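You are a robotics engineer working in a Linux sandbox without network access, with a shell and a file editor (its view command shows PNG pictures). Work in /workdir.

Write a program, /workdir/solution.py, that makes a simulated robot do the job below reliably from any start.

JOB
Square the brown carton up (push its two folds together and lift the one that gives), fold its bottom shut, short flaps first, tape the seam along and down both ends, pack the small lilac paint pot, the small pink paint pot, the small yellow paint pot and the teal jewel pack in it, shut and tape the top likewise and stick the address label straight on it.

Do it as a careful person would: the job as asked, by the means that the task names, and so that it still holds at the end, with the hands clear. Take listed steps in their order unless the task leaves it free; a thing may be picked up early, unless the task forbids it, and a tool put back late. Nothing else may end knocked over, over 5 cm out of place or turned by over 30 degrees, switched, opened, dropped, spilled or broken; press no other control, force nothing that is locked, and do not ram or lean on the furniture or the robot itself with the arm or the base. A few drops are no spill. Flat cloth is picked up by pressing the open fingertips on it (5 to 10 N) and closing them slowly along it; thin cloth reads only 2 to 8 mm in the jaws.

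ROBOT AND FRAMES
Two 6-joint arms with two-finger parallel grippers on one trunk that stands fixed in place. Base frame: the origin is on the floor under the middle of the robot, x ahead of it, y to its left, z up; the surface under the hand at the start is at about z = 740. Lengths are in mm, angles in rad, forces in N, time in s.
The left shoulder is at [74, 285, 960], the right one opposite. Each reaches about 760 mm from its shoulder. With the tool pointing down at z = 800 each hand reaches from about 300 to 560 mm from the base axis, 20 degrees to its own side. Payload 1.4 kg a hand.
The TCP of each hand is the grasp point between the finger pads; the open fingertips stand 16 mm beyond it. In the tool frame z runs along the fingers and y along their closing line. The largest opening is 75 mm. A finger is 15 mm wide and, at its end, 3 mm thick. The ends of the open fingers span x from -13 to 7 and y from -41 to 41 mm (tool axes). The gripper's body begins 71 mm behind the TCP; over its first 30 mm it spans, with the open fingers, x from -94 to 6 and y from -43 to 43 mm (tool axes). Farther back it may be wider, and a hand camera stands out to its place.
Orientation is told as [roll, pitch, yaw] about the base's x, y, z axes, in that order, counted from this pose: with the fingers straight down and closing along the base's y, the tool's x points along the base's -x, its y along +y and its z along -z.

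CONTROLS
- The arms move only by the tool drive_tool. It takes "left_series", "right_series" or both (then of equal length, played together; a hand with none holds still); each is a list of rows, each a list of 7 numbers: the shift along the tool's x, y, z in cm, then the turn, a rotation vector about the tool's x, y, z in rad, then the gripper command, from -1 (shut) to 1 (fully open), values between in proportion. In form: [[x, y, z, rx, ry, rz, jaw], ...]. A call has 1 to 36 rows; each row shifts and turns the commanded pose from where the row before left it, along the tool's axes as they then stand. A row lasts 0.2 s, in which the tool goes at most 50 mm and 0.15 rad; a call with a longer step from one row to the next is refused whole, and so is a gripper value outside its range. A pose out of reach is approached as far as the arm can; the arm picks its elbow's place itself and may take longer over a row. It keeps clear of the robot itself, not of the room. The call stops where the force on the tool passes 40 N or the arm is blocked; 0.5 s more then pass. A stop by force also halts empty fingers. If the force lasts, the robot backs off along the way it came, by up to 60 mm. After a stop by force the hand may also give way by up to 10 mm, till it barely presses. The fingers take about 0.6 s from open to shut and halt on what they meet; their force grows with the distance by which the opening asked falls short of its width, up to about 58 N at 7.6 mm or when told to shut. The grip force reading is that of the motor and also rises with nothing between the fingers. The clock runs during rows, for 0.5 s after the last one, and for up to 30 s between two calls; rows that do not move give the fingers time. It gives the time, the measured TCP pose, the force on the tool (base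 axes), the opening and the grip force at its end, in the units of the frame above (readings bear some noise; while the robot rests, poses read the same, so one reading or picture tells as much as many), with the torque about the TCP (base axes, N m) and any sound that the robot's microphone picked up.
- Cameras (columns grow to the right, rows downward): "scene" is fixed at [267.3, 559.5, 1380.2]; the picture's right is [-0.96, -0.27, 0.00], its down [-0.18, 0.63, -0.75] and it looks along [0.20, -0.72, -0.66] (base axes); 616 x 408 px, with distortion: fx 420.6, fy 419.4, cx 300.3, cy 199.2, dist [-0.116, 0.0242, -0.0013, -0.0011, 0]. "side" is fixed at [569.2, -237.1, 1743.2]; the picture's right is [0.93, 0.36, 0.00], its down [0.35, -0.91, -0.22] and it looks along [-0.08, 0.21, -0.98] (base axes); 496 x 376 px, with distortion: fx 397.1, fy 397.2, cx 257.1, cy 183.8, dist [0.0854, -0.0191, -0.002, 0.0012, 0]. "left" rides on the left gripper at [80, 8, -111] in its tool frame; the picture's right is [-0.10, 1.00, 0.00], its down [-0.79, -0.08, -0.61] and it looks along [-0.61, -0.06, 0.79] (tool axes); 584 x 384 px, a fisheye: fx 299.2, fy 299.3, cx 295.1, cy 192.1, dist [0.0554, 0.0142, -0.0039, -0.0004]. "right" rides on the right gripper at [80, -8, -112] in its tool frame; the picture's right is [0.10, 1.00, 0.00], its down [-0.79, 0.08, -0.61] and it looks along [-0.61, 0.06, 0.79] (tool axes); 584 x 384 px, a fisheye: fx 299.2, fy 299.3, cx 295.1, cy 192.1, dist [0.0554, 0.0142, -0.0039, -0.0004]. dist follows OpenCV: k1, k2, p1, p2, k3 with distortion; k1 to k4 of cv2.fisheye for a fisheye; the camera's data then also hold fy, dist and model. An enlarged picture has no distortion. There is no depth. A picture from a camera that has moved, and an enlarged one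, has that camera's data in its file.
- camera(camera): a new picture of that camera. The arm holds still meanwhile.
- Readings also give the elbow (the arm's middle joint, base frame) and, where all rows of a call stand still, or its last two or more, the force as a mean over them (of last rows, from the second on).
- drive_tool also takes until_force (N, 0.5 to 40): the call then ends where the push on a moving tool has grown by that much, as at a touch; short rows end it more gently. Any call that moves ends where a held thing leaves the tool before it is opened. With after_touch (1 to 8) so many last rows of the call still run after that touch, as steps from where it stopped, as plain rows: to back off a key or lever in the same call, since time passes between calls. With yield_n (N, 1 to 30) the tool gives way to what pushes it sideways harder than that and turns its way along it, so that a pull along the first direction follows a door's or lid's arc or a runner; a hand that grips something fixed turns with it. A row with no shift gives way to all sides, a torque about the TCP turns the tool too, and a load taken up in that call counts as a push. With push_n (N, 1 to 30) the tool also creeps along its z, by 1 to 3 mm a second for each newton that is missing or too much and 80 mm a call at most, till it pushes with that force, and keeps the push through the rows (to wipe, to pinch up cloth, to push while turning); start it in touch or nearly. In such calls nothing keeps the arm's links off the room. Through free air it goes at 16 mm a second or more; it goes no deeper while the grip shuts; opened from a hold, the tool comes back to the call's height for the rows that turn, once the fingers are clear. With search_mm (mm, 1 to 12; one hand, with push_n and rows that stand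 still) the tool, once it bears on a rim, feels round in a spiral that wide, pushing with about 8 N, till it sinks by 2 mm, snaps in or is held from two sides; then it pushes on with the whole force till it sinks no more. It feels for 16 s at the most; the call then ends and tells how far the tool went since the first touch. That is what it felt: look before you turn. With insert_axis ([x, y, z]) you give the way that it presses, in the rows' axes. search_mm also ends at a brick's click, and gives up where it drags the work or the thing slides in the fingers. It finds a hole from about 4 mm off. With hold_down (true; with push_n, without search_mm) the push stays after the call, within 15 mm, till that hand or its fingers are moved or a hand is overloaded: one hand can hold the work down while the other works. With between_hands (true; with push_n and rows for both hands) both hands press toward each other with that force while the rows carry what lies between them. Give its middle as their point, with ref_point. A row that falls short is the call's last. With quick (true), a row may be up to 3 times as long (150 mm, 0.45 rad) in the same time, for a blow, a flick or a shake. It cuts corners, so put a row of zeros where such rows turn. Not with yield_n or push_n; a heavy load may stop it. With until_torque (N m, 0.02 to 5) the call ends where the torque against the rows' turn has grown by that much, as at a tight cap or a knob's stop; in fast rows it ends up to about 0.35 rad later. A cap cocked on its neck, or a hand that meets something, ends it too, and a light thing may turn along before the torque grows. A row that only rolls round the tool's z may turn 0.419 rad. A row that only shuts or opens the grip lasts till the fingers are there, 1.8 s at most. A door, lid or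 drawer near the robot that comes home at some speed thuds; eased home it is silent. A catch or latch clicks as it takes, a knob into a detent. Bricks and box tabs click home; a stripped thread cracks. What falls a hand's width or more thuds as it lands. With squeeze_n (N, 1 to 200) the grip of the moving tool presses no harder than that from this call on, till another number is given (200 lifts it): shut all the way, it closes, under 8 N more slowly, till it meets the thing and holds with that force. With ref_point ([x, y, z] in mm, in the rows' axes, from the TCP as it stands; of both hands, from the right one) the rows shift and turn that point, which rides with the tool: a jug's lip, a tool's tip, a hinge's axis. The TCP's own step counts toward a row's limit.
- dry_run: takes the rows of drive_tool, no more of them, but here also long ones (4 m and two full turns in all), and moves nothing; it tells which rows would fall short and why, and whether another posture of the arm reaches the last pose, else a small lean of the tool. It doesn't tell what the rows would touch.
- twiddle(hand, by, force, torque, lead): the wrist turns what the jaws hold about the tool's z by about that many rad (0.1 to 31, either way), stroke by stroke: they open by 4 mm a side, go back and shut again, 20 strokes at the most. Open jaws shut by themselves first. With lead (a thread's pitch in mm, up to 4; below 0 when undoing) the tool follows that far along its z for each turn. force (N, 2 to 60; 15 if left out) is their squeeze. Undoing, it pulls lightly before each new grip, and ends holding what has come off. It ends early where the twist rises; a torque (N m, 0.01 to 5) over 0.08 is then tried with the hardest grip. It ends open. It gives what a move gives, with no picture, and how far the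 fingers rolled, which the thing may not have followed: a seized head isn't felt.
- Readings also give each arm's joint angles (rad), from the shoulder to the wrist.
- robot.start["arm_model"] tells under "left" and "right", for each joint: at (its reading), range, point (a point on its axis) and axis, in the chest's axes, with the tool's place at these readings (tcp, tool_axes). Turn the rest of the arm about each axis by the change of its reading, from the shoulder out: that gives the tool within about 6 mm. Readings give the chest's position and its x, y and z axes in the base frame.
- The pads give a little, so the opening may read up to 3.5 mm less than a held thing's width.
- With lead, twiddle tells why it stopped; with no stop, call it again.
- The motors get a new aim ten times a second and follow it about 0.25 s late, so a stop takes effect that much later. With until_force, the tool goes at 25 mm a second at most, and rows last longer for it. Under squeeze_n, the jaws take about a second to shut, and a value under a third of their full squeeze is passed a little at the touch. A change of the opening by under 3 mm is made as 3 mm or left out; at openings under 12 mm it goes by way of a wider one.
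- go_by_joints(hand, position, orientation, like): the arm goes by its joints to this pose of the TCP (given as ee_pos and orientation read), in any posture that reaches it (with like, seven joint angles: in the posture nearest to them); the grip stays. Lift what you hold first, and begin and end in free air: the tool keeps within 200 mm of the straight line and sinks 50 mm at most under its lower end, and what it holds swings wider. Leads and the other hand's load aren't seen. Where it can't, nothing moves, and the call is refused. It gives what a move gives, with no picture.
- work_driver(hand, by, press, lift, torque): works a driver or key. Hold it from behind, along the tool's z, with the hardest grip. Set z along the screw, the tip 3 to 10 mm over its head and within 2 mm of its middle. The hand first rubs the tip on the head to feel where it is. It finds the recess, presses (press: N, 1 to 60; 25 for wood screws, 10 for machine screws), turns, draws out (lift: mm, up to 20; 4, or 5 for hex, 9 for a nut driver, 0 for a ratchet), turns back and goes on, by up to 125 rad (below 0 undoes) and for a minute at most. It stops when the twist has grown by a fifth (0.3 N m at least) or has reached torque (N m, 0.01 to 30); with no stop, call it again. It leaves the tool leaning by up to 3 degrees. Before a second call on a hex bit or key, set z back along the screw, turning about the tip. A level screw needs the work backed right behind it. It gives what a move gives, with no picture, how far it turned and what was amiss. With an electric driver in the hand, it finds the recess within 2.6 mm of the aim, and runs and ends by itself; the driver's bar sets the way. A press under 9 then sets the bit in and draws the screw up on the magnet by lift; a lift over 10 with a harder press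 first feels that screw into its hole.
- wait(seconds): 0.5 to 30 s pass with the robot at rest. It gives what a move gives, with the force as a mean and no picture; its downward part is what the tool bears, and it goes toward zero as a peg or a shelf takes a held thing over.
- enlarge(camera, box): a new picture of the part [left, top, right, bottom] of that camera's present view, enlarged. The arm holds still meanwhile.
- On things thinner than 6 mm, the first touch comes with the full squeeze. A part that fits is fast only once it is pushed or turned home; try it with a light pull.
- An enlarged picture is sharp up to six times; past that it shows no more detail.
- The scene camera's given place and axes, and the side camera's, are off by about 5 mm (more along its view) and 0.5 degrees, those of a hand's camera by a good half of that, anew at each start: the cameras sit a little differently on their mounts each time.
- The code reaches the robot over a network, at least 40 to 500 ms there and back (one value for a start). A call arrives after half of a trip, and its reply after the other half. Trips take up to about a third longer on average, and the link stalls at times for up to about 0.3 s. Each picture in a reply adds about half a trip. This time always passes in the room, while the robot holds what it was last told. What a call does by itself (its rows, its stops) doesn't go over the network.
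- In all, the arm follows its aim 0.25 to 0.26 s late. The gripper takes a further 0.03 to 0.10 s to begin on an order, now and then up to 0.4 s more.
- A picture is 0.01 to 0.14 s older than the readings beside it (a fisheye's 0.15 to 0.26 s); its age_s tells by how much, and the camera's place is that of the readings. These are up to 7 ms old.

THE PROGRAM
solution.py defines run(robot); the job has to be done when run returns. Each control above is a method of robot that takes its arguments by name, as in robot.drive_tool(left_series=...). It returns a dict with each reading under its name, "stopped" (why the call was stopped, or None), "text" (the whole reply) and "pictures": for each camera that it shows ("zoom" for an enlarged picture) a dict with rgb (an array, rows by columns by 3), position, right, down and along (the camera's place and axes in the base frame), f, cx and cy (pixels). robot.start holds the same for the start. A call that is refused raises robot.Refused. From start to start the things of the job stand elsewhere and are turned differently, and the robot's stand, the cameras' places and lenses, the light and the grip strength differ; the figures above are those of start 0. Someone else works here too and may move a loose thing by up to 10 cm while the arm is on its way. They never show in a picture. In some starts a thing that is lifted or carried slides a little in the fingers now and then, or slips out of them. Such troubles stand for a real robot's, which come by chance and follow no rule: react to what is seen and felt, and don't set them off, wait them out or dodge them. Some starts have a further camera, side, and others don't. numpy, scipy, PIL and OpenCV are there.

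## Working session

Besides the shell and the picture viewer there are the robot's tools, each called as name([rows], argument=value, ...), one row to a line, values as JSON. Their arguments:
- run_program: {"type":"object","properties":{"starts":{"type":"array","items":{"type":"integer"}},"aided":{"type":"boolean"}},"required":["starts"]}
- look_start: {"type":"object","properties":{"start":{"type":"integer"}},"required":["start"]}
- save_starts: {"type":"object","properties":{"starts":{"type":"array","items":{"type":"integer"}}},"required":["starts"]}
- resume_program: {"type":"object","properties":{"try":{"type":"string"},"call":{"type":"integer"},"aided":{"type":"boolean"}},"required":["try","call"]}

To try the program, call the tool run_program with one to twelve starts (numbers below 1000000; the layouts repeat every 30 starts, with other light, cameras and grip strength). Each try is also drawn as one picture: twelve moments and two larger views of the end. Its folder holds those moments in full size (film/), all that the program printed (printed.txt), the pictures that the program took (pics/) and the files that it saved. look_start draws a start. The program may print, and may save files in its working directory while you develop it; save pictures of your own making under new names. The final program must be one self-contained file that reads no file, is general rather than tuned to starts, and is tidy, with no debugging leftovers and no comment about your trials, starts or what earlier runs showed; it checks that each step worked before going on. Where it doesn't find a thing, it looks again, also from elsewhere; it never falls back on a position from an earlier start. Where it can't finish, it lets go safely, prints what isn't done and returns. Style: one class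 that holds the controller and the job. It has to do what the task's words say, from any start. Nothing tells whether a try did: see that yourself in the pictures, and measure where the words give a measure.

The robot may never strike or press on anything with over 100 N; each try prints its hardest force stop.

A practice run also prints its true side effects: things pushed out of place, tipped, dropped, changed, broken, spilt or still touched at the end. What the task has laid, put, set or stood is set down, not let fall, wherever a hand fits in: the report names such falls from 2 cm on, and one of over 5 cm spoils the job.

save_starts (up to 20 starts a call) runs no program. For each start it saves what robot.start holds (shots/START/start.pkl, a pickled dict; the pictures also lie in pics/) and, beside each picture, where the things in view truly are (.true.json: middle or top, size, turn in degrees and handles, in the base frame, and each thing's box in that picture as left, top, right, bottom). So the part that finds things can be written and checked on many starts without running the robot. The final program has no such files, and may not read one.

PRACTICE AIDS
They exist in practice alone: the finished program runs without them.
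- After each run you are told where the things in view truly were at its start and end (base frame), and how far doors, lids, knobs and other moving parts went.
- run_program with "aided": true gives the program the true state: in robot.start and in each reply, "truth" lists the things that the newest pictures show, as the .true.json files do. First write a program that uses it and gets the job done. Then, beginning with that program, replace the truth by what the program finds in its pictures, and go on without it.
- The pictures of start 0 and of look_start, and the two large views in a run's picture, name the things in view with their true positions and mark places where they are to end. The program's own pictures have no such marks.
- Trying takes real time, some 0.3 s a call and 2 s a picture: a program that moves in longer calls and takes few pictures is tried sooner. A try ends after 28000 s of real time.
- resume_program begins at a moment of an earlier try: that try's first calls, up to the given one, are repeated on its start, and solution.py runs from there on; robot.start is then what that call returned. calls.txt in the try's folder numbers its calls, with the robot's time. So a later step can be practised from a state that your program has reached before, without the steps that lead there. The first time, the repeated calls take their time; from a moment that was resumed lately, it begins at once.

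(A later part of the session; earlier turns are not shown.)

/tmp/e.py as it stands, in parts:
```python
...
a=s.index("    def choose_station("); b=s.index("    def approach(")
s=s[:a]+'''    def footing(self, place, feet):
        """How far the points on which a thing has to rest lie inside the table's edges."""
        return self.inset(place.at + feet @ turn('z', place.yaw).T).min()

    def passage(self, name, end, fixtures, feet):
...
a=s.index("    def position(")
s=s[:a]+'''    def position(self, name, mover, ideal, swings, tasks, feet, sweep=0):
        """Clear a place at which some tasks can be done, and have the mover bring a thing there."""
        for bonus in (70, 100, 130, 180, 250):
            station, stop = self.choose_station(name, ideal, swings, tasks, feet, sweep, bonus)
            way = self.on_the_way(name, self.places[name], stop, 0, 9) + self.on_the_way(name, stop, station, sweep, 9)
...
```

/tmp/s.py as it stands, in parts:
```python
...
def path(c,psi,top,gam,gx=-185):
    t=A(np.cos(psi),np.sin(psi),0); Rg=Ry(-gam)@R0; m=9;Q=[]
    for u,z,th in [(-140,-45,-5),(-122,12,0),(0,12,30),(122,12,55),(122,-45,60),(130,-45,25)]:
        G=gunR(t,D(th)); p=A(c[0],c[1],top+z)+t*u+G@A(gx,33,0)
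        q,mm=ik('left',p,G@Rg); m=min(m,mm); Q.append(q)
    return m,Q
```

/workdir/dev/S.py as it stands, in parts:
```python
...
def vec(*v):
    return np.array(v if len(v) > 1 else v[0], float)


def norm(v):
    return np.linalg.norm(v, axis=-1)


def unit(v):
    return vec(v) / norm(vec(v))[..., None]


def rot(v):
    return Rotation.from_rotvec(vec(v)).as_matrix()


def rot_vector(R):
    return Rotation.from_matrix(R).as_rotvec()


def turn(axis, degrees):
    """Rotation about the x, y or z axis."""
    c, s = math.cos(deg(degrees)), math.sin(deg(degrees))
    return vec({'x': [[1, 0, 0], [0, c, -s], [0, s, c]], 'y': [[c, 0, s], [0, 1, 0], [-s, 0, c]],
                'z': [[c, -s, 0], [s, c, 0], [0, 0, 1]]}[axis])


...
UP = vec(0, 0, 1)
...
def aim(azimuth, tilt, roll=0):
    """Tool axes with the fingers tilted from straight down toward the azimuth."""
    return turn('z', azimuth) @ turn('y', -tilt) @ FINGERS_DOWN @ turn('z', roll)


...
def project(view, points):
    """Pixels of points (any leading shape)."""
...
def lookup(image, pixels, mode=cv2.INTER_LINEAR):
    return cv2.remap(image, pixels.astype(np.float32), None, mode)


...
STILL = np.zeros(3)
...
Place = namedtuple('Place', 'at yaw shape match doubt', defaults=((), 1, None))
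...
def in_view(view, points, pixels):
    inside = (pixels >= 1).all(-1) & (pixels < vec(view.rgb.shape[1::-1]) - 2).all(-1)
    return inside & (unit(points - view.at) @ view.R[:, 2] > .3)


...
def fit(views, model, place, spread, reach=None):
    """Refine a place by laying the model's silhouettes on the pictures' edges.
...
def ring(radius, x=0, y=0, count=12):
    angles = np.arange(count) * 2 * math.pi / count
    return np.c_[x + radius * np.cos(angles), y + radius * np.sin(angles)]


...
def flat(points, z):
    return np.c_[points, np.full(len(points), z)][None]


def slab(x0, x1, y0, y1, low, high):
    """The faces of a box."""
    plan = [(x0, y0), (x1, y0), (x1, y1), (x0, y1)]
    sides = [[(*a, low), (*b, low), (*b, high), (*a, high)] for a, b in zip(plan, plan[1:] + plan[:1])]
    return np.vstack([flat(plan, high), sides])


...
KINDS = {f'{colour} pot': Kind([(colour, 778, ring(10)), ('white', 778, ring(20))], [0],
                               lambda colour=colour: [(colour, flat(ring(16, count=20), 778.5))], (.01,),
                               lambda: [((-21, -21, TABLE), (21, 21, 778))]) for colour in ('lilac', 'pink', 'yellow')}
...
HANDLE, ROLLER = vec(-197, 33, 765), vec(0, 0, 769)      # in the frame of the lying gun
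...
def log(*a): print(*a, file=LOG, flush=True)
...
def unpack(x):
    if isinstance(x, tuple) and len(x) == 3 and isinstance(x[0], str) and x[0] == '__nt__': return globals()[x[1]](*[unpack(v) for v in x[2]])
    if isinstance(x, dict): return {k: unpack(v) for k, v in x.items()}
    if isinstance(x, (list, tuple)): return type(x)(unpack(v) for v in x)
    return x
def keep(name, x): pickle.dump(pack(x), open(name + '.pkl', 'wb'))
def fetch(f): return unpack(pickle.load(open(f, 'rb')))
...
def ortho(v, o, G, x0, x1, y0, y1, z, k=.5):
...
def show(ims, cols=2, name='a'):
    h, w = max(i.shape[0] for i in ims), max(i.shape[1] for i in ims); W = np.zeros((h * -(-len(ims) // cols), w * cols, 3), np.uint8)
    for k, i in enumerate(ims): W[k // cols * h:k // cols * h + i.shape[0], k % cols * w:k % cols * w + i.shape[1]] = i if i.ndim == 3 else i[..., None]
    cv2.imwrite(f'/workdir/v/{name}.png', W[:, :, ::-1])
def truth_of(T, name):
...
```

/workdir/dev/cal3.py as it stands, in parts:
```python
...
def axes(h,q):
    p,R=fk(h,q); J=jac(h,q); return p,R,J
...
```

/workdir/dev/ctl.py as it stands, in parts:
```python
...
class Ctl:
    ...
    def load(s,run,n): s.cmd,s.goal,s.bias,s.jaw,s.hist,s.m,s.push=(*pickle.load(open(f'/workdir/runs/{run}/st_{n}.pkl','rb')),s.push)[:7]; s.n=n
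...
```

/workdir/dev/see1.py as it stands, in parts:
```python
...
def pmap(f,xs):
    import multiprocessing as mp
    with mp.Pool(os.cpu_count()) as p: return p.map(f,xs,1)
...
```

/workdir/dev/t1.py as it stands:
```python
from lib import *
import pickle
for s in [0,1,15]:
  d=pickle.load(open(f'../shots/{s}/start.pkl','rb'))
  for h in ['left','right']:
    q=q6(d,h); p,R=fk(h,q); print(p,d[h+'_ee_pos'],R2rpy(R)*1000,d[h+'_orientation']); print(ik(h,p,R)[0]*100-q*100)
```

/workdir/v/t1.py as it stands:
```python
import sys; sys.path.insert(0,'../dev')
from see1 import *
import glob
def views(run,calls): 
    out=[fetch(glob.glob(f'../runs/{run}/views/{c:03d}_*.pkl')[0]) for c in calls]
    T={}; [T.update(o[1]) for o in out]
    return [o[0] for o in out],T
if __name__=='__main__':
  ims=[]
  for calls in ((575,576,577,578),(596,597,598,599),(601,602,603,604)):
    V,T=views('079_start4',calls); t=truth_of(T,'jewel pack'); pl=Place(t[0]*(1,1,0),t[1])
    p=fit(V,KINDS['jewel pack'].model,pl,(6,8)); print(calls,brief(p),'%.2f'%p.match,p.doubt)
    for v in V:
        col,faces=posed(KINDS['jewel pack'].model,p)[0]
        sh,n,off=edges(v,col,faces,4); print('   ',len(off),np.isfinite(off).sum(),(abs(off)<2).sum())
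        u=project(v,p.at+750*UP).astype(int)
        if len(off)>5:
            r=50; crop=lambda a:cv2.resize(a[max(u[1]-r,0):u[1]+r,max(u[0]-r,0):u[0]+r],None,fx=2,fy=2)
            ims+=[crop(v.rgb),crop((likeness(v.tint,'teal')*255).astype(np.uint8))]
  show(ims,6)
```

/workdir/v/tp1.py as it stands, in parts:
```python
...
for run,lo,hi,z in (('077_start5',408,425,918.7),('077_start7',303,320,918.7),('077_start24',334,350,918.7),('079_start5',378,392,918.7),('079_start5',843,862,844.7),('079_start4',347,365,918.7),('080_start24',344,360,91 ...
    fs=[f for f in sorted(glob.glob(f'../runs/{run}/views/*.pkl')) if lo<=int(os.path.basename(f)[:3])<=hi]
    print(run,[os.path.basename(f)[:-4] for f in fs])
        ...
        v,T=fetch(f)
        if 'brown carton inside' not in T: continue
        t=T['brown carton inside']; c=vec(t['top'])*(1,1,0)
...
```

View /workdir/v/a.png

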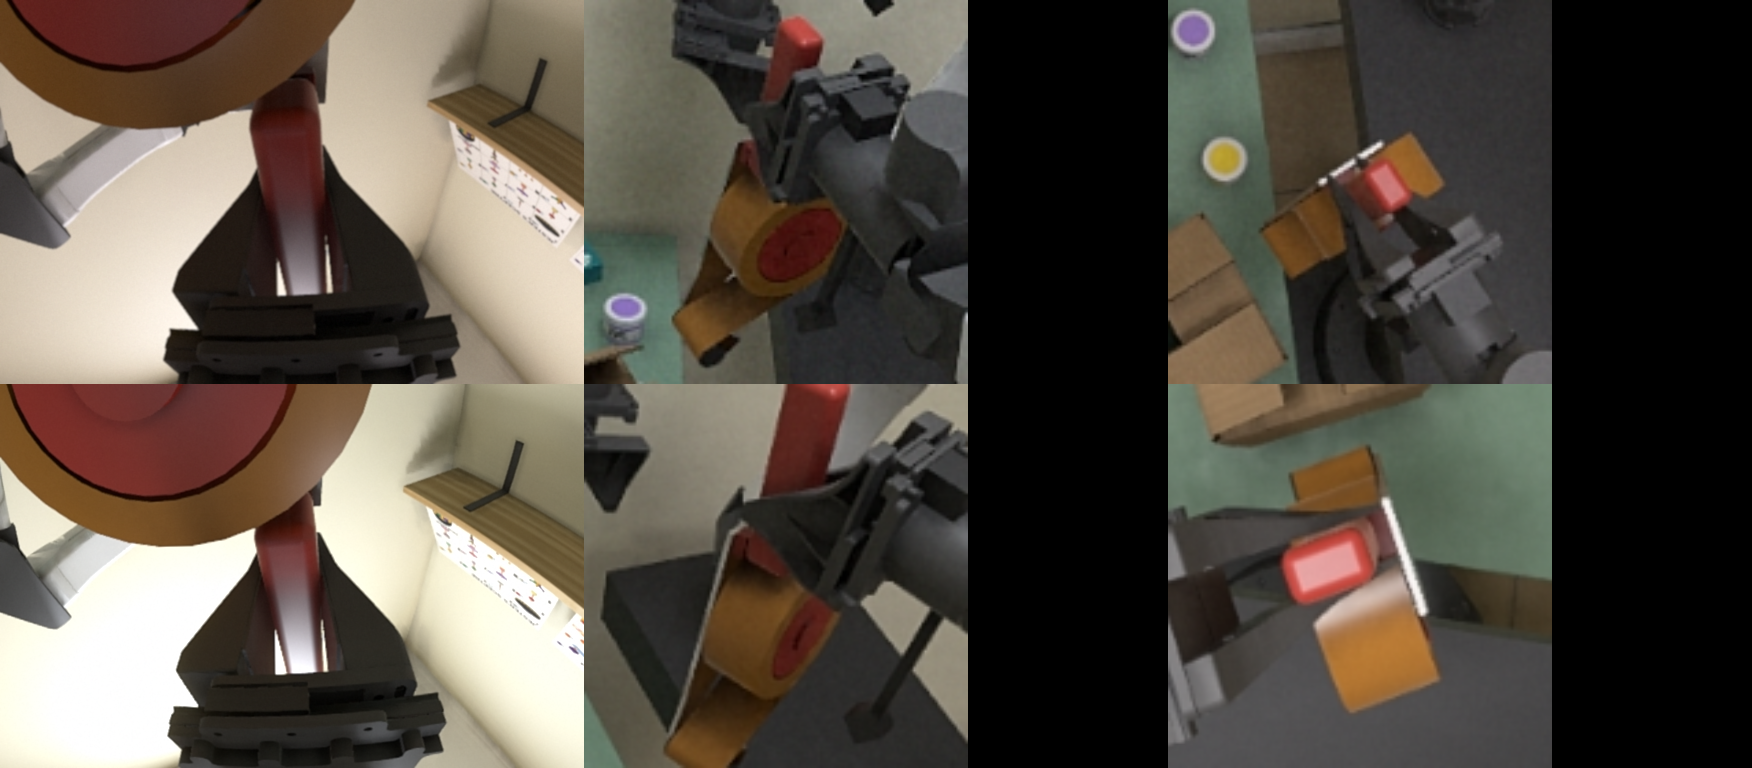

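```bash
cd /workdir; cat src/c_motion.py; grep -n "def look" -A14 src/*.py | head -40
```

```text
class Packer:
    """The controller and the job."""

    def __init__(self, robot):
        self.robot = robot
        self.reply = robot.start
        self.fixed = [name for name in robot.start['pictures'] if name not in HANDS]
        self.error = {name: np.zeros(18 if name in HANDS else 6) for name in (*HANDS, *self.fixed)}
        self.mount, self.clear, self.command, self.goal, self.bias = {}, {}, {}, {}, {}
        self.load = dict.fromkeys(HANDS)
        self.contact = dict.fromkeys(HANDS, 10 * UP)
        self.cargo = dict.fromkeys(HANDS)
        self.places, self.things, self.packed, self.heard = {}, {}, [], ''
        self.gun_grip, self.gun_home, self.gun_rest = GUN_GRIP, None, None
        self.table = self.held = self.hold = self.label_azimuth = None
        self.effort = 1.1
        for hand in HANDS:
            p, R = self.reading(hand)
            view = make_view(hand, robot.start['pictures'][hand])
            self.mount[hand] = (view.at - p) @ R, R.T @ view.R
            self.goal[hand] = Way(jaw=OPEN)
            self.adopt(hand)

    # ------------------------------------------------------------ motion

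    def call(self, control, **arguments):
        reply = getattr(self.robot, control)(**arguments)
        if 'left_ee_pos' in reply:
            self.reply = reply
            self.heard += ''.join(line for line in reply['text'].splitlines() if line.startswith('heard'))
        return reply

    def reading(self, hand):
        angles = Rotation.from_euler('xyz', self.reply[hand + '_orientation'])
        return vec(self.reply[hand + '_ee_pos']), angles.as_matrix() @ FINGERS_DOWN

    def width(self, hand):
        return self.reply[hand + '_width']

    def joints(self, hand):
        """The joints as read, and the torques that they bear."""
        q = inverse(hand, *self.reading(hand))[0]
        beyond = inverse(hand, *self.command[hand])[0] - q
        return q, own_weight(chain(hand, q)) + GAIN * (beyond - np.clip(beyond, -FRICTION, FRICTION) * .7)

    @staticmethod
    def deviation(error, torque):
        """True joint angles less those read."""
        return error[6:12] - FLEX * torque - PLAY * np.tanh(torque / GAIN / .01)

    def true_pose(self, hand, joints, error):
        p, R = chain(hand, joints[0] + self.deviation(error, joints[1]))[:2]
        return BASE[hand] + error[:3] + rot(error[3:6]) @ (p - BASE[hand]), rot(error[3:6]) @ R

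    def pose(self, hand):
        return self.true_pose(hand, self.joints(hand), self.error[hand])

    def solve(self, hand, pose):
        """The true joint angles for a pose, and their margin."""
        shift, tilt = self.error[hand][:3], rot(self.error[hand][3:6])
        return inverse(hand, BASE[hand] + (pose[0] - BASE[hand] - shift) @ tilt, tilt.T @ pose[1])

    def adopt(self, hand, known=True):
        """Take the place where a hand stands as its goal; unless it is known to be so, command it first."""
        self.command[hand] = self.reading(hand)
        if not known:
            with contextlib.suppress(self.robot.Refused):
                self.call('go_by_joints', hand=hand, position=self.reply[hand + '_ee_pos'],
                          orientation=self.reply[hand + '_orientation'])
        self.bias[hand] = np.zeros(6)
        self.goal[hand] = Way(*self.pose(hand), self.goal[hand].jaw, np.zeros(3))

    def order(self, hand, q, bias, force):
        """The pose to command so that the arm truly stands at q while it exerts the force."""
        c = chain(hand, q)
        torque = joint_torque(c, c.p + c.R @ self.contact[hand], force)
        if self.load[hand]:
            weight, centre = self.load[hand]
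            torque = torque + joint_torque(c, c.p + c.R @ centre, weight * UP)
        q = q + bias + torque / GAIN - self.deviation(self.error[hand], own_weight(c) + torque)
        return chain(hand, np.clip(q, Q_MIN + .004, Q_MAX - .004))[:2]

    @staticmethod
    def between(hand, a, b, count, by_joints=False):
        """So many even steps from pose a to pose b."""
        shares = np.arange(1, count + 1) / count
        if by_joints:
            qa, qb = inverse(hand, *a[:2])[0], inverse(hand, *b[:2])[0]
            return [chain(hand, qa + (qb - qa) * s)[:2] for s in shares[:-1]] + [tuple(b[:2])]
        w = rot_vector(a[1].T @ b[1])
        return [(a[0] + (b[0] - a[0]) * s, a[1] @ rot(w * s)) for s in shares]

    @staticmethod
    def stride(a, b, step, swing):
        return max(norm(b[0] - a[0]) / step, norm(rot_vector(a[1].T @ b[1])) / swing)

    def move(self, left=None, right=None, step=25, swing=.1, by_joints=False, hold=0, **options):
        """Lead the hands together through their waypoints; returns why they stopped, if they did."""
        routes = {h: w if isinstance(w, list) else [w] for h, w in zip(HANDS, (left, right)) if w is not None}
        paths = {h: [self.goal[h]] for h in routes}
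        for i in range(max(map(len, routes.values()))):
            ends = {h: Way(*(old if new is None else new
                             for new, old in zip(Way(*route[min(i, len(route) - 1)]), paths[h][-1])))
                    for h, route in routes.items()}
            count = max(1, *(math.ceil(norm(ends[h].force - paths[h][-1].force) / 3) for h in routes))
            while True:
                legs = {h: self.between(h, paths[h][-1], ends[h], count, by_joints) for h in routes}
                excess = max(self.stride(a, b, step, swing)
                             for h in routes for a, b in zip([paths[h][-1]] + legs[h], legs[h]))
                if excess <= 1.001:
                    break
                count = max(count + 1, int(count * excess))
            for h in routes:
                forces = np.linspace(paths[h][-1].force, ends[h].force, count + 1)[1:]
                paths[h] += [Way(*pose, ends[h].jaw, force) for pose, force in zip(legs[h], forces)]
        plans = {}
        for h, path in paths.items():
            path += [path[-1]] * hold
            solved = [self.solve(h, way) for way in path]
            if min(margin for _, margin in solved[1:]) < min(solved[0][1], 0) - .06:
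                raise Trouble(f'a pose is out of the {h} arm\'s reach')
            bias, plans[h] = self.bias[h], []
            for (before, _), (q, _), way in zip(solved, solved[1:], path[1:]):
                bias = np.clip(bias + 4 * (q - before), np.minimum(bias, -FRICTION), np.maximum(bias, FRICTION))
                plans[h].append((self.order(h, q, bias, way.force), way, bias))
        return self.play(plans, **options)

    def play(self, plans, **options):
        """Send planned commands as rows, in as many calls as they take."""
        rows, states = {h: [] for h in plans}, {h: [] for h in plans}
        now = dict(self.command)
        for steps in zip(*plans.values()):
            count = 1 + int(max(self.stride(now[h], step[0], 49, .147) for h, step in zip(plans, steps)))
            for h, (command, way, bias) in zip(plans, steps):
                for pose in self.between(h, now[h], command, count):
                    p, R = now[h]
                    rows[h].append(np.r_[(pose[0] - p) @ R / 10, rot_vector(R.T @ pose[1]),
                                         np.clip(2 * way.jaw / OPEN - 1, -1, 1)].tolist())
                    states[h].append((pose, way, bias))
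                    now[h] = pose
        for first in range(0, len(rows[h]), 36):
            reply = self.call('drive_tool', **{h + '_series': rows[h][first:first + 36] for h in plans}, **options)
            for h in plans:
                self.command[h], self.goal[h], self.bias[h] = states[h][first:first + 36][-1]
            known = 'commanded pose is now' in reply['text']
            if reply['stopped'] or known or 'out of reach' in reply['text']:
                for h in plans:
                    self.adopt(h, known)
                return reply['stopped'] or 'ended early'
        return None

    def settle(self, *hands, tolerance=1.5, tries=2):
        """Work off what friction leaves between free hands and their goals."""
        for _ in range(tries):
            plans = {}
            for h in hands:
                way, pose = self.goal[h], self.pose(h)
                if self.stride(pose, way, tolerance, .012) > 1:
                    q, bias = self.solve(h, way)[0], self.bias[h]
                    lack = q - self.solve(h, pose)[0]
                    bias = bias + np.clip(3 * lack, np.minimum(-FRICTION - bias, lack), np.maximum(FRICTION - bias, lack))
                    bias = np.clip(bias, -4 * FRICTION, 4 * FRICTION)
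                    plans[h] = [(self.order(h, q, bias, way.force), way, bias)] * 2
            if not plans:
                return
            self.play(plans)

    def swing_to(self, left=None, right=None, hold=0):
        return self.move(left, right, step=45, swing=.14, by_joints=True, hold=hold)

    def spheres(self, hand, q, way=Way(), true=True):
        """Spheres that cover an arm in a posture: as it truly stands, or as its controller takes it to."""
        jaw, error = self.goal[hand].jaw if way.jaw is None else way.jaw, self.error[hand]
        if not true:
            return body(chain(hand, q - error[6:12]), jaw)
        spheres = body(chain(hand, q), jaw, self.cargo[hand] if way.cargo is None else way.cargo)
        spheres[:, :3] = BASE[hand] + error[:3] + (spheres[:, :3] - BASE[hand]) @ rot(error[3:6]).T
        return spheres

    def gaps(self, hand, q, way, ignore=()):
        """Room (mm) that a posture leaves to the table, the chest, its own upper arm, the other arm and each thing."""
        def to_robot(spheres, true):
            tool, arm = np.split(spheres, [-len(ARM)])
            theirs = None if other in ignore else self.spheres(other, self.solve(other, self.goal[other])[0], true=true)
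            return vec(clearance(spheres, CHEST).min() + 3 + 5 * true, min(clearance(tool, SHOULDER[hand]).min() + 8, apart(tool, arm[:6])),
                       math.inf if theirs is None else apart(spheres, theirs) - 8)

        other, own = HANDS[hand == 'left'], self.spheres(hand, q, way)
        robot = to_robot(own, True)
        if robot.min() < 45:
            robot = np.minimum(robot, to_robot(self.spheres(hand, q, way, False), False))
        heights = own[:, 2] - own[:, 3] - TABLE
        if 'table' in ignore:
            heights[:2 * len(FINGER)] += 28
            heights[2 * len(FINGER) + len(PALM):-len(ARM)] += 28
        return np.r_[heights.min(), robot, room(own, [b for name, blocks in self.things.items() if name not in ignore for b in blocks])]

    def ease(self, hand, ways, ignore=(), floor=-math.inf):
        """The least room that some poses leave, with 0.01 rad to a joint's limit counted as 1 mm.

        It is not worked out in full once it falls to the floor.
        """
        least, postures = math.inf, []
        for way in ways:
            q, margin = self.solve(hand, way)
            least = min(least, 100 * margin - 100 * (margin < 0))
            postures.append(q)
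            if least <= floor:
                return least
        for q, way in zip(postures, ways):
            least = min(least, self.gaps(hand, q, way, ignore).min())
            if least <= floor:
                break
        return least

    def route(self, hand, way, shyness=.1):
        """Waypoints that lead a hand to a pose round everything known; it draws away from what its ends are close to."""
        now = self.goal[hand]
        wide = Way(jaw=max(now.jaw, way.jaw or 0))
        start, end = self.solve(hand, now)[0], self.solve(hand, way)[0]
        ends = [(q, self.gaps(hand, q, wide) - 3) for q in (start, end)]

        def span(a, b):
            return abs((b - a) * vec(400, 400, 400, 240, 200, 160)).max()

        def fits(q):
            need = np.min([gaps + shyness * max(span(q, at) - 25, 0) for at, gaps in ends], 0)
            return (self.gaps(hand, q, wide) >= np.minimum(need, 22)).all()

        def free(a, b):
            return all(fits(a + (b - a) * share) for share in (np.arange(2 + span(a, b) // 12) * .618 + .5) % 1)

        def pose_of(q):
            return Way(*self.true_pose(hand, (q, np.zeros(6)), np.r_[self.error[hand][:6], np.zeros(6)]), way.jaw)

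        if free(start, end):
            return [way]
        rng = np.random.default_rng(0)
        seen = [start], [end]
        for k in range(400 if shyness else 1500):
            middle = (start, end, (start + end) / 2)[k % 3]
            q = np.clip(middle + rng.normal(size=6) * min(.15 + k / 300, .9) + vec(0, -.2, 0, 0, 0, 0), Q_MIN + .1, Q_MAX - .1)
            if not fits(q) or norm(self.solve(hand, pose_of(q))[0] - q) > .1:
                continue
            for side in (0, 1):
                if free(seen[side][0], q):
                    for mate in sorted(seen[1 - side], key=lambda m: norm(m - q) + norm(m - seen[1 - side][0]))[:4]:
                        if free(q, mate):
                            vias = (mate, q) if side else (q, mate)
                            return [pose_of(via) for via in vias if via is not start and via is not end] + [way]
                    seen[side].append(q)
        if shyness:
            return self.route(hand, way, 0)
        raise Trouble(f'the {hand} arm finds no way round the things on the table')

    def travel(self, hold=0, **ways):
        """Take one hand after the other to its pose, first the one whose pose is freer of the other arm."""
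        leeway = {hand: self.gaps(hand, self.solve(hand, way)[0], way)[3] for hand, way in ways.items()}
        order = sorted(ways, key=leeway.get, reverse=True)
        if leeway[order[0]] < 12 and len(order) > 1:
            self.stand_by(order[1])
        for hand in order:
            for shyness in (.1, .3, .5):
                if not self.swing_to(**{hand: self.route(hand, ways[hand], shyness)}, hold=hold):
                    break
            else:
                raise Trouble(f'the {hand} arm is held up on its way')

    def stand_by(self, hand):
        if self.stride(self.goal[hand], PARK[hand], 20, .2) > 1:
            self.travel(**{hand: PARK[hand]._replace(jaw=OPEN if self.cargo[hand] is None else 0)})

    def grip(self, hand, jaw, **options):
        return self.move(**{hand: Way(jaw=jaw)}, hold=4, **options)

    def begin(self):
        """Make the commanded poses known, then clear the table's view."""
        for h in HANDS:
            self.adopt(h, False)
        self.swing_to(**PARK)

src/a_math.py:267:def lookup(image, pixels, mode=cv2.INTER_LINEAR):
src/a_math.py-268-    return cv2.remap(image, pixels.astype(np.float32), None, mode)
src/a_math.py-269-
src/a_math.py-270-
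src/a_math.py-271-def disc(radius):
src/a_math.py-272-    return cv2.getStructuringElement(cv2.MORPH_ELLIPSE, (2 * radius + 1,) * 2)
src/a_math.py-273-
src/a_math.py-274-
--
src/d_calib.py:22:    def look(self, name):
src/d_calib.py-23-        return self.place(self.tinted(self.snap(name)))
src/d_calib.py-24-
src/d_calib.py-25-    def survey(self):
src/d_calib.py-26-        """Pictures of the table from the fixed cameras and from many postures of both arms."""
src/d_calib.py-27-        shots = [self.snap(name) for name in self.fixed]
src/d_calib.py-28-        for postures in zip(*SURVEY.values()):
src/d_calib.py-29-            self.swing_to(*(Way(*chain(h, vec(q))[:2], OPEN) for h, q in zip(HANDS, postures)), hold=5)
src/d_calib.py-30-            shots += [self.snap(h) for h in HANDS]
src/d_calib.py-31-        return shots
src/d_calib.py-32-
src/d_calib.py-33-    def find_fingers(self, hand, shots):
src/d_calib.py-34-        """Note which pixels the open fingers leave clear; returns the rays to their tips."""
src/d_calib.py-35-        views = [view for view, _ in shots if view.name == hand]
src/d_calib.py-36-        grey = np.sort([cv2.cvtColor(view.rgb, cv2.COLOR_RGB2GRAY) for view in views], 0)[-2].astype(np.float32)
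```

```bash
cd /workdir/v; cat > tp3.py <<'E'
from t1 import *
import os
c=[]
for run in ('079_start5','079_start4','079_start24'):
    for f in sorted(glob.glob(f'../runs/{run}/views/*_left.pkl')):
        v,T=fetch(f); t=T.get('red tape gun')
        if not t or t['centre'][2]>775: continue
        P,yaw=truth_of(T,'tape gun'); P=P*(1,1,0); Q=P+turn('z',yaw)@vec(-40,25,790)
        if in_view(v,Q,project(v,Q)) and abs(project(v,Q)[1]-150)<110: c.append((abs(unit(Q-v.at)[2])**3/norm(Q-v.at),v,P,yaw,f))
c.sort(key=lambda a:-a[0]); ims=[]
for _,v,P,yaw,f in c[:2]:
    print(f,(v.at-P)@turn('z',yaw)); ims.append(ortho(v,P,turn('z',yaw),-180,40,-40,130,793,.35))
    for q in ((-105,105,793),(-60,60,793)): print(lookup(v.tint,project(v,(P+turn('z',yaw)@vec(q))[None,None])))
show(ims,2)
E
OMP_NUM_THREADS=1 python3 tp3.py
```

```text
../runs/079_start4/views/039_left.pkl [-216.3  203.4 1110. ]
[[[ 0.6 -0.6 -0.4]]]
[[[ 0.6 -0.8 -0.4]]]
../runs/079_start4/views/034_left.pkl [-216.3  203.4 1109.9]
[[[ 0.6 -0.7 -0.5]]]
[[[ 0.6 -0.8 -0.5]]]
```

View /workdir/v/a.png

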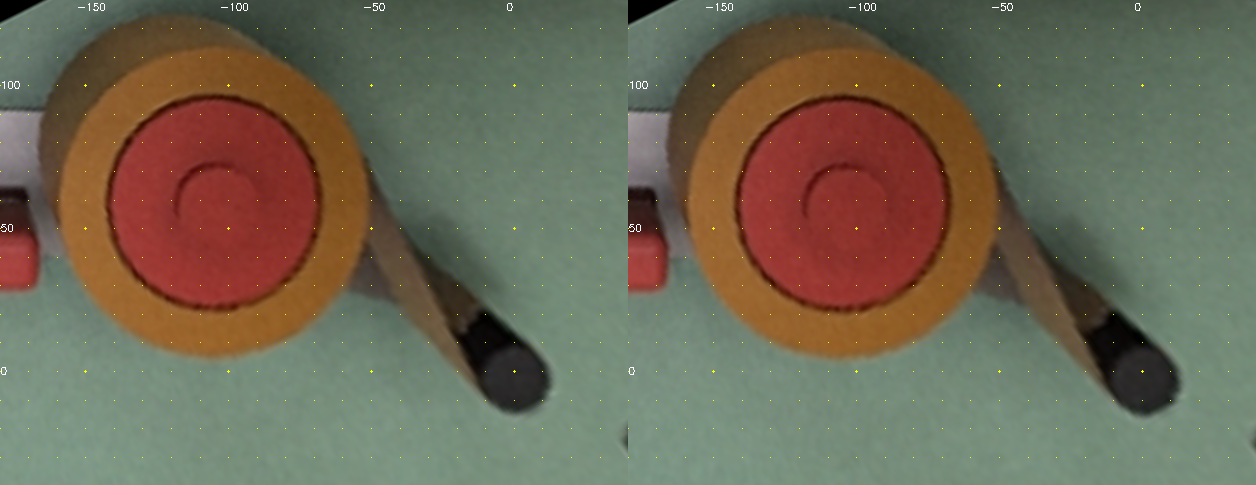

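```bash
cd /workdir/v; grep -n "grip \[" ../runs/0{77,79,80,81}_start*/log.txt | cut -c1-75; cat > tp4.py <<'E'
from t1 import *
import os,re
from scipy.optimize import least_squares
V,T=views('079_start4',(39,)); t=T['red tape gun']; P,yaw=truth_of(T,'tape gun'); H=(vec(t['handles'][0])-P*(1,1,0))@turn('z',yaw); C=vec(-141.5,50,769); print(H,t)
ev=[]
for f in sorted(glob.glob('../runs/0[78]*/log.txt')):
    run=f.split('/')[-2]
    if run<'077': continue
    for n in re.findall(r'#(\d+)   grip \[',open(f).read()):
        n=int(n); fs=[g for k in (n-2,n-1,n) for g in glob.glob(f'../runs/{run}/views/{k:03d}_*.pkl')]
        out=[fetch(g) for g in fs]; out=out[[i for i,g in enumerate(fs) if 'left' in g][-1]:]
        st=sorted(glob.glob(f'../runs/{run}/st_*.pkl'))
        if not st or 'red tape gun' not in out[-1][1]: continue
        d=unpack(pickle.load(open(st[0],'rb'))); o,A=d['mount']['left']; e=d['error']['left']
        ev.append((run,n,[o_[0] for o_ in out],out[-1][1]['red tape gun'],(o,A),e))
keep('feel',(ev,H)); print(len(ev))
E
OMP_NUM_THREADS=1 python3 tp4.py; sed -n 1,22p ../src/d_calib.py
```

```text
../runs/077_start24/log.txt:189:#290   grip [-201.    34.2  759.9] turned [
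../runs/077_start5/log.txt:231:#375   grip [-198.7   34.   761.9] turned [ 
../runs/077_start7/log.txt:174:#270   grip [-198.4   34.3  759.1] turned [ 
../runs/077_start7/log.txt:442:#691   grip [-198.    34.3  759.1] turned [ 
../runs/079_start24/log.txt:188:#287   grip [-199.1   33.7  758.4] turned [
../runs/079_start24/log.txt:200:#326   grip [-200.4   33.9  757.2] turned [
../runs/079_start4/log.txt:197:#308   grip [-197.6   34.   760.6] turned [ 
../runs/079_start5/log.txt:205:#340   grip [-199.    33.7  759.4] turned [-
../runs/079_start5/log.txt:527:#810   grip [-197.6   33.8  759.6] turned [ 
../runs/080_start24/log.txt:33:#304   grip [-200.4   33.7  758.5] turned [ 
../runs/081_start24/log.txt:23:#283   grip [-205.9   33.6  757.8] turned [ 
[-235.5   33.1  769. ] {'name': 'red tape gun', 'centre': [272.0, 377.0, 769.0], 'size': [307.0, 125.0, 58.0], 'yaw': 57.0, 'tilt': 0, 'foot_top_z': [740.0, 798.0], 'handles': [[235.0, 289.0, 769.0]]}
11
    # ------------------------------------------------------------ calibration

    def snap(self, name):
        """A picture with its camera's place as told, and the joints at that moment."""
        view = make_view(name, self.call('camera', camera=name)['pictures'][name])
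        return view, self.joints(name) if name in HANDS else None

    def tinted(self, shot):
        view, joints = shot
        return view._replace(tint=tints(view.rgb) - self.cast[view.name]), joints

    def place(self, shot, error=None):
        """A shot's view with the camera where it truly is."""
        view, joints = shot
        error = self.error[view.name] if error is None else error
        if joints is None:
            return view._replace(at=view.at + error[:3], R=rot(error[3:6]) @ view.R)
        p, R = self.true_pose(view.name, joints, error)
        offset, axes = self.mount[view.name]
        return view._replace(at=p + R @ (offset + error[12:15]), R=R @ rot(error[15:]) @ axes)

    def look(self, name):
```

```bash
cd /workdir/v; cat > tp5.py <<'E'
from t1 import *
from scipy.optimize import least_squares
ev,H=fetch('feel.pkl'); C=vec(-141.5,50,769); H=vec(-235.5,33,769)
def hand(v,mount,e):
    o,A=mount; R=v.R@(rot(e[15:])@A).T; return v.at-R@(o+e[12:15]),R
def truegun(t,G0):
    def res(w):
        G=rot(w)@G0
        return np.r_[(G@(H-C)-(vec(t['handles'][0])-t['centre']))/.5,(math.degrees(math.acos(G[2,2]))-t['tilt'])/.3, w@G0[:,0]/.015]
    G=rot(least_squares(res,np.zeros(3)).x)@G0; return vec(t['centre'])-G@C,G
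def strip(pitch,rise):
    parts=KINDS['tape gun'].model()+EXTRA
    return [(colour,(faces-HANDLE)@turn('y',pitch).T+HANDLE+rise*UP) for colour,faces in parts]
def feel(V,p,R,grip,axes,spread=(3,.5,3,3),model=held_gun):
    views=[v._replace(at=grip+axes@R.T@(v.at-p),R=axes@R.T@v.R) for v in V]
    pl=max((fit(views,model,Place(STILL,0,(pitch,0)),spread,8) for pitch in (0,-8,8)),key=lambda q:q.match)
    swung=turn('z',pl.yaw)@turn('y',pl.shape[0]); origin=pl.at+turn('z',pl.yaw)@(HANDLE+pl.shape[1]*UP)-swung@HANDLE
    return pl,origin+swung@ROLLER
if __name__=='__main__':
  for run,n,V,t,mount,e in ev:
    p,R=hand(V[0],mount,e); grip,axes=vec(-197,33,762),aim(180,3.5); G0=R@axes.T; o0=p-G0@grip
    o,G=truegun(t,G0); true=(o+G@ROLLER-o0)@G0
    print(run,n,'true roller-nominal',true-ROLLER,'handle',(o+G@HANDLE-o0)@G0-HANDLE,'rot',np.degrees(rot_vector(G0.T@G)))
    for name,vs,sp in (('all',V,(3,.5,3,3)),('wrist',V[:1],(3,.5,3,3)),('scene',V[1:2],(3,1,5,3)),('fixed',V[1:],(3,1,5,3))):
        pl,r=feel(vs,p,R,grip,axes,sp); print('     ',name,'err',r-true,'m%.2f'%pl.match,vec(pl.shape))
E
OMP_NUM_THREADS=1 python3 tp5.py
```

```text
077_start24 290 true roller-nominal [ 2.9 -0.6  9.1] handle [ 2.8 -2.9  2.6] rot [-0.4 -1.8  0.7]
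      all err [ 1.1  1.  -7. ] m0.44 [0.1 2.5]
      wrist err [ -0.2   0.7 -12.8] m0.45 [2.7 5.7]
      scene err [-1.3  0.4 -2.4] m0.78 [-1.6  1.2]
      fixed err [-3.1 -0.7  0.3] m0.66 [-1.5  4.4]
077_start5 375 true roller-nominal [-1.1  3.4  6.8] handle [-1.4 -0.4 -1. ] rot [-0.3 -2.2  1.1]
      all err [ 3.2 -2.4 -3.1] m0.44 [-1.3 -0.9]
      wrist err [  2.   -3.3 -10.5] m0.55 [2.7 5.4]
      scene err [-0.9 -2.6 -3.9] m0.85 [-1.4 -2.1]
      fixed err [-2.1 -3.8  3.4] m0.58 [-2.7  0.8]
077_start7 270 true roller-nominal [ 3.5 -0.1  7.7] handle [ 3.1 -5.2  0.1] rot [-0.  -2.2  1.4]
      all err [-2.4  2.3 -7.6] m0.50 [0.8 2.8]
      wrist err [-2.6  0.  -8.4] m0.40 [2.3 7.1]
      scene err [-2.2  1.4  2.1] m0.85 [-3.  -0.3]
      fixed err [-1.7  2.1 -3.4] m0.71 [-1.2  0.4]
077_start7 691 true roller-nominal [ 3.4 -1.4  6.4] handle [ 3.2 -5.3 -2.3] rot [ 0.  -2.5  1.1]
      all err [-2.2  2.4 -5.4] m0.46 [0.6 3.2]
      wrist err [-2.4  2.2 -7. ] m0.38 [1.7 5.2]
      scene err [-5.   0.4  6.8] m0.82 [-4.2 -1.2]
      fixed err [-4.9  0.7  5.1] m0.68 [-3.5 -0.4]
079_start24 287 true roller-nominal [ 5.2  1.1 -1.6] handle [ 4.8 -1.7  4. ] rot [0.2 1.6 0.8]
      all err [-1.2  0.2 -7.5] m0.52 [3.9 4.3]
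      wrist err [-1.4 -0.5 -7.8] m0.49 [4.2 4.8]
      scene err [-1.8 -1.3 -0.5] m0.55 [1.4 2.6]
      fixed err [-4.6 -2.1  1.2] m0.57 [1.7 5.6]
079_start24 326 true roller-nominal [ 5.2  0.3 -2.3] handle [ 4.8 -1.6  4.3] rot [-0.2  1.9  0.6]
      all err [-1.3  1.2 -9.3] m0.56 [4.9 5.2]
      wrist err [-0.8  1.1 -7.5] m0.47 [4.1 4.2]
      scene err [-2.2  0.4 -0.6] m0.80 [1.5 2.3]
      fixed err [-3.4  0.1  1.6] m0.65 [1.2 3.5]
079_start4 308 true roller-nominal [0.7 3.2 6.2] handle [ 0.8  2.7 -0.2] rot [-0.4 -1.8  0.2]
      all err [ 0.1 -1.6 -8.7] m0.44 [1.4 2.4]
      wrist err [ 0.7 -2.  -7.4] m0.43 [1.  2.3]
      scene err [-2.9 -1.5 -2.5] m0.82 [-1.1 -0.1]
      fixed err [-4.4 -1.6  3. ] m0.59 [-2.7 -0. ]
079_start5 340 true roller-nominal [0.5 5.  9.2] handle [0.2 1.5 1.7] rot [-0.4 -2.1  1. ]
      all err [  0.4  -4.9 -11.6] m0.42 [1.6 3.2]
      wrist err [  0.6  -5.3 -12.3] m0.45 [3.1 7.4]
      scene err [-1.1 -4.1 -3.8] m0.84 [-1.3  1.1]
      fixed err [-2.4 -5.2 -1.7] m0.49 [-1.8  1.4]
079_start5 810 true roller-nominal [-0.4  5.6  8.8] handle [-0.5  3.2  0.8] rot [ 0.1 -2.3  0.7]
      all err [ 1.5 -5.9 -4. ] m0.43 [-0.8  2. ]
      wrist err [ 0.8 -5.3 -9.1] m0.42 [1.5 4.9]
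      scene err [-0.6 -4.2 -3.3] m0.72 [-1.5  0.2]
      fixed err [-0.3 -3.9 -3.1] m0.54 [-1.6  0. ]
080_start24 304 true roller-nominal [ 5.2  1.5 -2.8] handle [ 4.6 -2.   3.7] rot [-0.2  1.9  1. ]
      all err [-1.4 -0.7 -7.5] m0.48 [4.1 3.8]
      wrist err [-1.3 -1.2 -6.6] m0.48 [3.7 3.5]
      scene err [-2.4 -1.5  2.9] m0.47 [0.5 2. ]
      fixed err [-4.5 -2.1  2.4] m0.54 [1.8 5.8]
081_start24 283 true roller-nominal [11.2 -1.9  1.5] handle [11.2 -1.6  4.5] rot [-0.2  0.9 -0.1]
      all err [ -1.1   3.1 -10.8] m0.43 [3.9 4.3]
      wrist err [-0.9  1.6 -8.2] m0.39 [3.4 5. ]
      scene err [-10.1  -0.2 -29.9] m0.44 [8.4 0.4]
      fixed err [-6.7 -0.2  3.2] m0.49 [0.7 7.1]
```

```bash
cd /workdir/v; cat > tp6.py <<'E'
from tp5 import *
def mk(z,r,top,low=752):
    base=[('red',flat(ring(r,-105,60,20),z)),('red',slab(-293,-164.5,23.5,43.5,low,top))]
    return lambda pitch,rise:[(c,(f-HANDLE)@turn('y',pitch).T+HANDLE+rise*UP) for c,f in base]
D=[]
for run,n,V,t,mount,e in ev:
    p,R=hand(V[0],mount,e); grip,axes=vec(-197,33,762),aim(180,3.5); G0=R@axes.T; o0=p-G0@grip
    o,G=truegun(t,G0); D.append((V,p,R,grip,axes,(o+G@ROLLER-o0)@G0))
def one(a):
    z,r,top,sel,sp=a; out=[feel(V[sel],p,R,g,A,sp,mk(z,r,top)) for V,p,R,g,A,true in D]; E=vec([o[1]-d[-1] for o,d in zip(out,D)])
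    return f'{z} {r} {top} {sel.start}:{sel.stop} {sp} z {E[:,2]} mean {E.mean(0)} sd {E.std(0)} m {np.mean([o[0].match for o in out]):.2f}'
for s in pmap(one,[(z,37,top,sel,sp) for z,top in ((794,786),(794,784)) for sel in (slice(0,1),slice(0,2),slice(0,3)) for sp in ((3,.5,3,3),(3,.5,3,.7))]): print(s)
E
OMP_NUM_THREADS=1 python3 tp6.py
```

```text
794 37 786 0:1 (3, 0.5, 3, 3) z [-8.2 -5.7 -4.5  2.  -2.9  1.3 -5.5 -8.  -4.3 -0.4 -3.5] mean [ 0.  -0.9 -3.6] sd [1.3 2.5 3.2] m 0.46
794 37 786 0:1 (3, 0.5, 3, 0.7) z [ 4.1  1.9  1.9  6.6 -5.7 -1.8  2.   0.2  2.8 -0.9 -1.2] mean [ 0.3 -0.2  0.9] sd [1.8 2.4 3.1] m 0.41
794 37 786 0:2 (3, 0.5, 3, 3) z [-2.7  2.   2.   0.8 -1.8 -1.3 -5.5 -4.5 -4.5 -2.  -5.5] mean [ 0.1 -0.4 -2.1] sd [1.4 2.5 2.7] m 0.49
794 37 786 0:2 (3, 0.5, 3, 0.7) z [ 0.7  2.1  5.9  4.3 -1.8 -1.7  1.7  2.1 -9.2 -1.8 -0.3] mean [ 0.2 -0.1  0.2] sd [1.5 2.7 3.8] m 0.47
794 37 786 0:3 (3, 0.5, 3, 3) z [-3.1  2.   1.7  1.1 -2.3 -1.9 -4.1  1.2  1.8 -3.5 -1.1] mean [ 0.4 -0.5 -0.8] sd [1.5 2.9 2.2] m 0.47
794 37 786 0:3 (3, 0.5, 3, 0.7) z [  1.9   1.9   5.4   4.1  -8.5   4.6   2.3   1.2   2.5  -8.4 -18. ] mean [ 0.1  0.1 -1. ] sd [2.  3.2 7. ] m 0.43
794 37 784 0:1 (3, 0.5, 3, 3) z [-8.  -5.3 -3.3 -2.2 -3.4 -2.5 -2.4 -8.1 -6.3 -2.4 -2.7] mean [-0.  -0.8 -4.2] sd [1.3 2.6 2.2] m 0.44
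794 37 784 0:1 (3, 0.5, 3, 0.7) z [-18.6   1.6   5.8   3.2  -4.6   0.    2.    1.    1.7   3.  -15.4] mean [ 0.1  0.2 -1.9] sd [1.9 2.8 7.6] m 0.41
794 37 784 0:2 (3, 0.5, 3, 3) z [ 2.5  0.4  0.8  0.5 -1.6  2.5 -4.8 -2.1 -2.5 -1.3 -4.9] mean [ 0.5 -0.3 -0.9] sd [1.5 2.6 2.4] m 0.50
794 37 784 0:2 (3, 0.5, 3, 0.7) z [  0.9  -0.3   3.4   2.7   3.5   4.8   1.6  -9.9  -8.   -3.6 -13.8] mean [ 0.   0.2 -1.7] sd [1.5 2.8 6. ] m 0.47
794 37 784 0:3 (3, 0.5, 3, 3) z [-4.5  1.4 -2.1 -0.6 -2.8 -1.8 -3.5  0.7 -9.6 -3.4 -7.3] mean [ 0.  -0.3 -3. ] sd [1.6 3.1 3.1] m 0.47
794 37 784 0:3 (3, 0.5, 3, 0.7) z [  1.5  -4.5   4.3   4.5  -9.5   4.5   2.4   1.2 -11.7   2.9 -17.6] mean [-0.1  0.1 -2. ] sd [1.7 3.2 7.3] m 0.44
```

```bash
cd /workdir; sed -n '205,232p;527,551p' runs/079_start5/log.txt | cut -c1-150; sed -n 197,217p runs/077_start24/log.txt | cut -c1-150
```

```text
#340   grip [-199.    33.7  759.4] turned [-0.   3.7  0. ] centre err [ 3.3  0.6 -2.2]
#344   saw carton (397 27 27°) [917.  93.  50.  83.  48.  84.] m0.88 err [-1.8  2.6] 0.4°
#344 T:  bb=51 fb=48 lb=94 rb=96 ([399.0, 24.0, 911.0], -153.0) 90
#345   leg 1 r err [-6.  2. -4.] F [1. 0. 1.] w0 
#346 T:  bb=51 fb=48 lb=94 rb=96 ([399.0, 24.0, 911.0], -153.0) 90
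#348   leg 2 r err [-5.  3.  1.] F [-2.  1. 20.] w0 
#349 T:  bb=88 fb=90 lb=94 rb=96 ([399.0, 17.0, 911.0], -153.0) 90
#356 note: None heard: rip
#359 note: None heard: snap, rip, rip
#359   leg 5 l err [-3. -2. -2.] F [-3.  1.  6.] w22 
#360 T:  bb=90 fb=90 lb=94 rb=96 ([400.0, 17.0, 911.0], -153.0) 90
#361   leg 3 r err [ 2.  2. -3.] F [ 4.  1. -2.] w0 
#362 T:  bb=90 fb=90 lb=94 rb=96 ([400.0, 17.0, 911.0], -153.0) 90
#363 note: None heard: rip, rip, rip
#363   leg 6 l err [-2. -1. -1.] F [-4.  1.  6.] w22 
#364 T:  bb=90 fb=90 lb=94 rb=96 ([400.0, 17.0, 911.0], -153.0) 90
#365   leg 4 r err [-3.  1.  0.] F [-1. -1. 18.] w0 
#366 T:  bb=90 fb=90 lb=94 rb=96 ([399.0, 18.0, 911.0], -153.0) 90
#367 note: None heard: rip
#369   leg 8 l err [-2.  1. 14.] F [-4.  1. -1.] w22 
#370 T:  bb=90 fb=90 lb=94 rb=96 ([399.0, 18.0, 911.0], -153.0) 90
#372   leg 10 l err [ 1.  1. -4.] F [-1.  2. -8.] w22 
#373 T:  bb=90 fb=90 lb=94 rb=96 ([399.0, 18.0, 911.0], -153.0) 90
#374   leg 5 r err [ 4.  3. -0.] F [-0.  2. -3.] w0 
#375 T:  bb=90 fb=90 lb=94 rb=96 ([399.0, 18.0, 911.0], -153.0) 90
#376 t780 >> lay_gun (421 468 76°)
#377 note: None heard: snap
#382 t796 >> inspect carton
#810   grip [-197.6   33.8  759.6] turned [ 0.   3.6 -0.2] centre err [ 4.3  1.4 -1.4]
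#814   saw carton (397 21 27°) [843.  88.  50.  83.  49.  85.] m0.93 err [0. 3.] 0.1°
#814 T:  bb=90 lb=89 bt=49 ft=51 lt=94 rt=88 ([397.0, 18.0, 748.0], -153.0) 90
#815   leg 1 r err [-4.  4. -0.] F [ 0. -1.  2.] w0 
#816 T:  bb=90 lb=89 bt=49 ft=51 lt=94 rt=88 ([397.0, 18.0, 748.0], -153.0) 90
#818   leg 2 r err [-11.   7.   1.] F [-2.  3. 20.] w0 
#819 T:  bb=90 fb=90 lb=89 bt=90 ft=88 lt=94 rt=90 None 90
#826 note: None heard: rip
#827 note: None heard: snap, rip
#829 note: None heard: rip, rip
#829   leg 5 l err [-3. -1. -2.] F [-4.  2.  7.] w22 
#830 T:  bb=90 fb=90 lb=89 bt=90 ft=90 lt=94 rt=90 ([397.0, 17.0, 748.0], -153.0) 90
#831   leg 3 r err [ 3.  2. -3.] F [ 4.  2. -3.] w0 
#832 T:  fb=90 lb=89 bt=90 ft=90 lt=94 rt=90 ([397.0, 17.0, 748.0], -153.0) 90
#833 note: None heard: rip, rip, rip
#833   leg 6 l err [-4. -0. -0.] F [-4.  0.  8.] w22 
#834 T:  fb=90 lb=89 bt=90 ft=90 lt=94 rt=90 ([397.0, 17.0, 748.0], -153.0) 90
#835   leg 4 r err [-2. -1.  1.] F [-4. -7. 18.] w0 
#836 T:  bb=90 fb=90 lb=89 bt=90 ft=90 lt=94 rt=90 ([397.0, 17.0, 748.0], -153.0) 90
#837 note: None heard: rip
#839 note: None heard: snap, rip
#839   leg 8 l err [-2.  2. 11.] F [-3.  1. -0.] w22 
#840 T:  bb=90 fb=90 lb=89 bt=90 ft=90 lt=94 rt=91 ([397.0, 18.0, 748.0], -153.0) 90
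#842 note: None heard: snap
#842   leg 10 l err [ 1.  1. -4.] F [ 6.  0. -4.] w22 
#315 note: None heard: rip, rip
#315   leg 5 l err [-2. -5. -1.] F [-3.  1.  6.] w22 
#316 T:  bb=90 fb=90 lb=93 rb=91 ([409.0, 11.0, 911.0], -151.0) 90
#317   leg 3 r err [-2. -2. -7.] F [ 0.  2. -2.] w0 
#318 T:  bb=90 fb=90 lb=93 rb=91 ([409.0, 11.0, 911.0], -151.0) 90
#319 note: None heard: rip, rip, rip
#319   leg 6 l err [-2. -6. -0.] F [-4. -0.  7.] w22 
#320 T:  bb=90 fb=90 lb=93 rb=91 ([409.0, 11.0, 911.0], -151.0) 90
#321   leg 4 r err [-4. -1.  0.] F [-0. -1. 17.] w0 
#322 T:  bb=90 fb=90 lb=93 rb=91 ([409.0, 12.0, 911.0], -151.0) 90
#323 note: None heard: rip
#325 note: None heard: snap, rip
#325   leg 8 l err [-2. -2. 13.] F [-4.  1. -2.] w22 
#326 T:  bb=90 fb=90 lb=93 rb=91 ([409.0, 12.0, 911.0], -151.0) 90
#328   leg 10 l err [ 1. -3. -5.] F [-1.  0. -6.] w22 
#329 T:  bb=90 fb=90 lb=93 rb=91 ([408.0, 12.0, 911.0], -151.0) 90
#330   leg 5 r err [5. 1. 2.] F [-0.  2. -2.] w0 
#331 T:  bb=90 fb=90 lb=93 rb=91 ([408.0, 13.0, 911.0], -151.0) 90
#332 t554 >> lay_gun (413 471 70°)
#333 note: None heard: snap
#338 t568 >> inspect carton
```

```bash
cd /workdir/v; cat > tp7.py <<'E'
from t1 import *
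import os
def ends(run,lo,hi,top=2):
    out=[]
    for sgn in (-1,1):
        c=[]
        for f in sorted(glob.glob(f'../runs/{run}/views/*.pkl')):
            n=int(os.path.basename(f).split('_')[0])
            if not lo<=n<=hi: continue
            v,T=fetch(f); t=T.get('brown carton inside')
            if not t: continue
            G=turn('z',t['yaw']); o=vec(t['top'])*(1,1,0); P=o+G@vec(sgn*114,0,810)
            if not in_view(v,P,project(v,P)): continue
            sc=v.f[0]/norm(P-v.at)*(unit(v.at-P)@G[:,0])*sgn
            c.append((sc,n,v,o,G))
        c.sort(key=lambda a:-a[0]); seen=[]
        for sc,n,v,o,G in c:
            if any(abs(sc-x)<.01 for x in seen) or sc<.05: continue
            seen.append(sc)
            A=np.c_[G[:,1]*sgn,UP,G[:,0]*sgn]; im=ortho(v,o+740*UP,A,-90,90,-10,200,114,.8); cv2.putText(im,f'{run[:3]}/{run[9:]} {n} {sgn:+d} {sc:.2f}',(25,255),0,.4,(255,255,255)); out.append(im)
            if len(seen)==top: break
    return out
if __name__=='__main__':
    show(ends('079_start5',378,400,1)+ends('079_start5',414,660,2)+ends('079_start5',843,940,2)+ends('077_start24',334,580,1),6)
E
OMP_NUM_THREADS=1 python3 tp7.py
```

```text
(no output)
```

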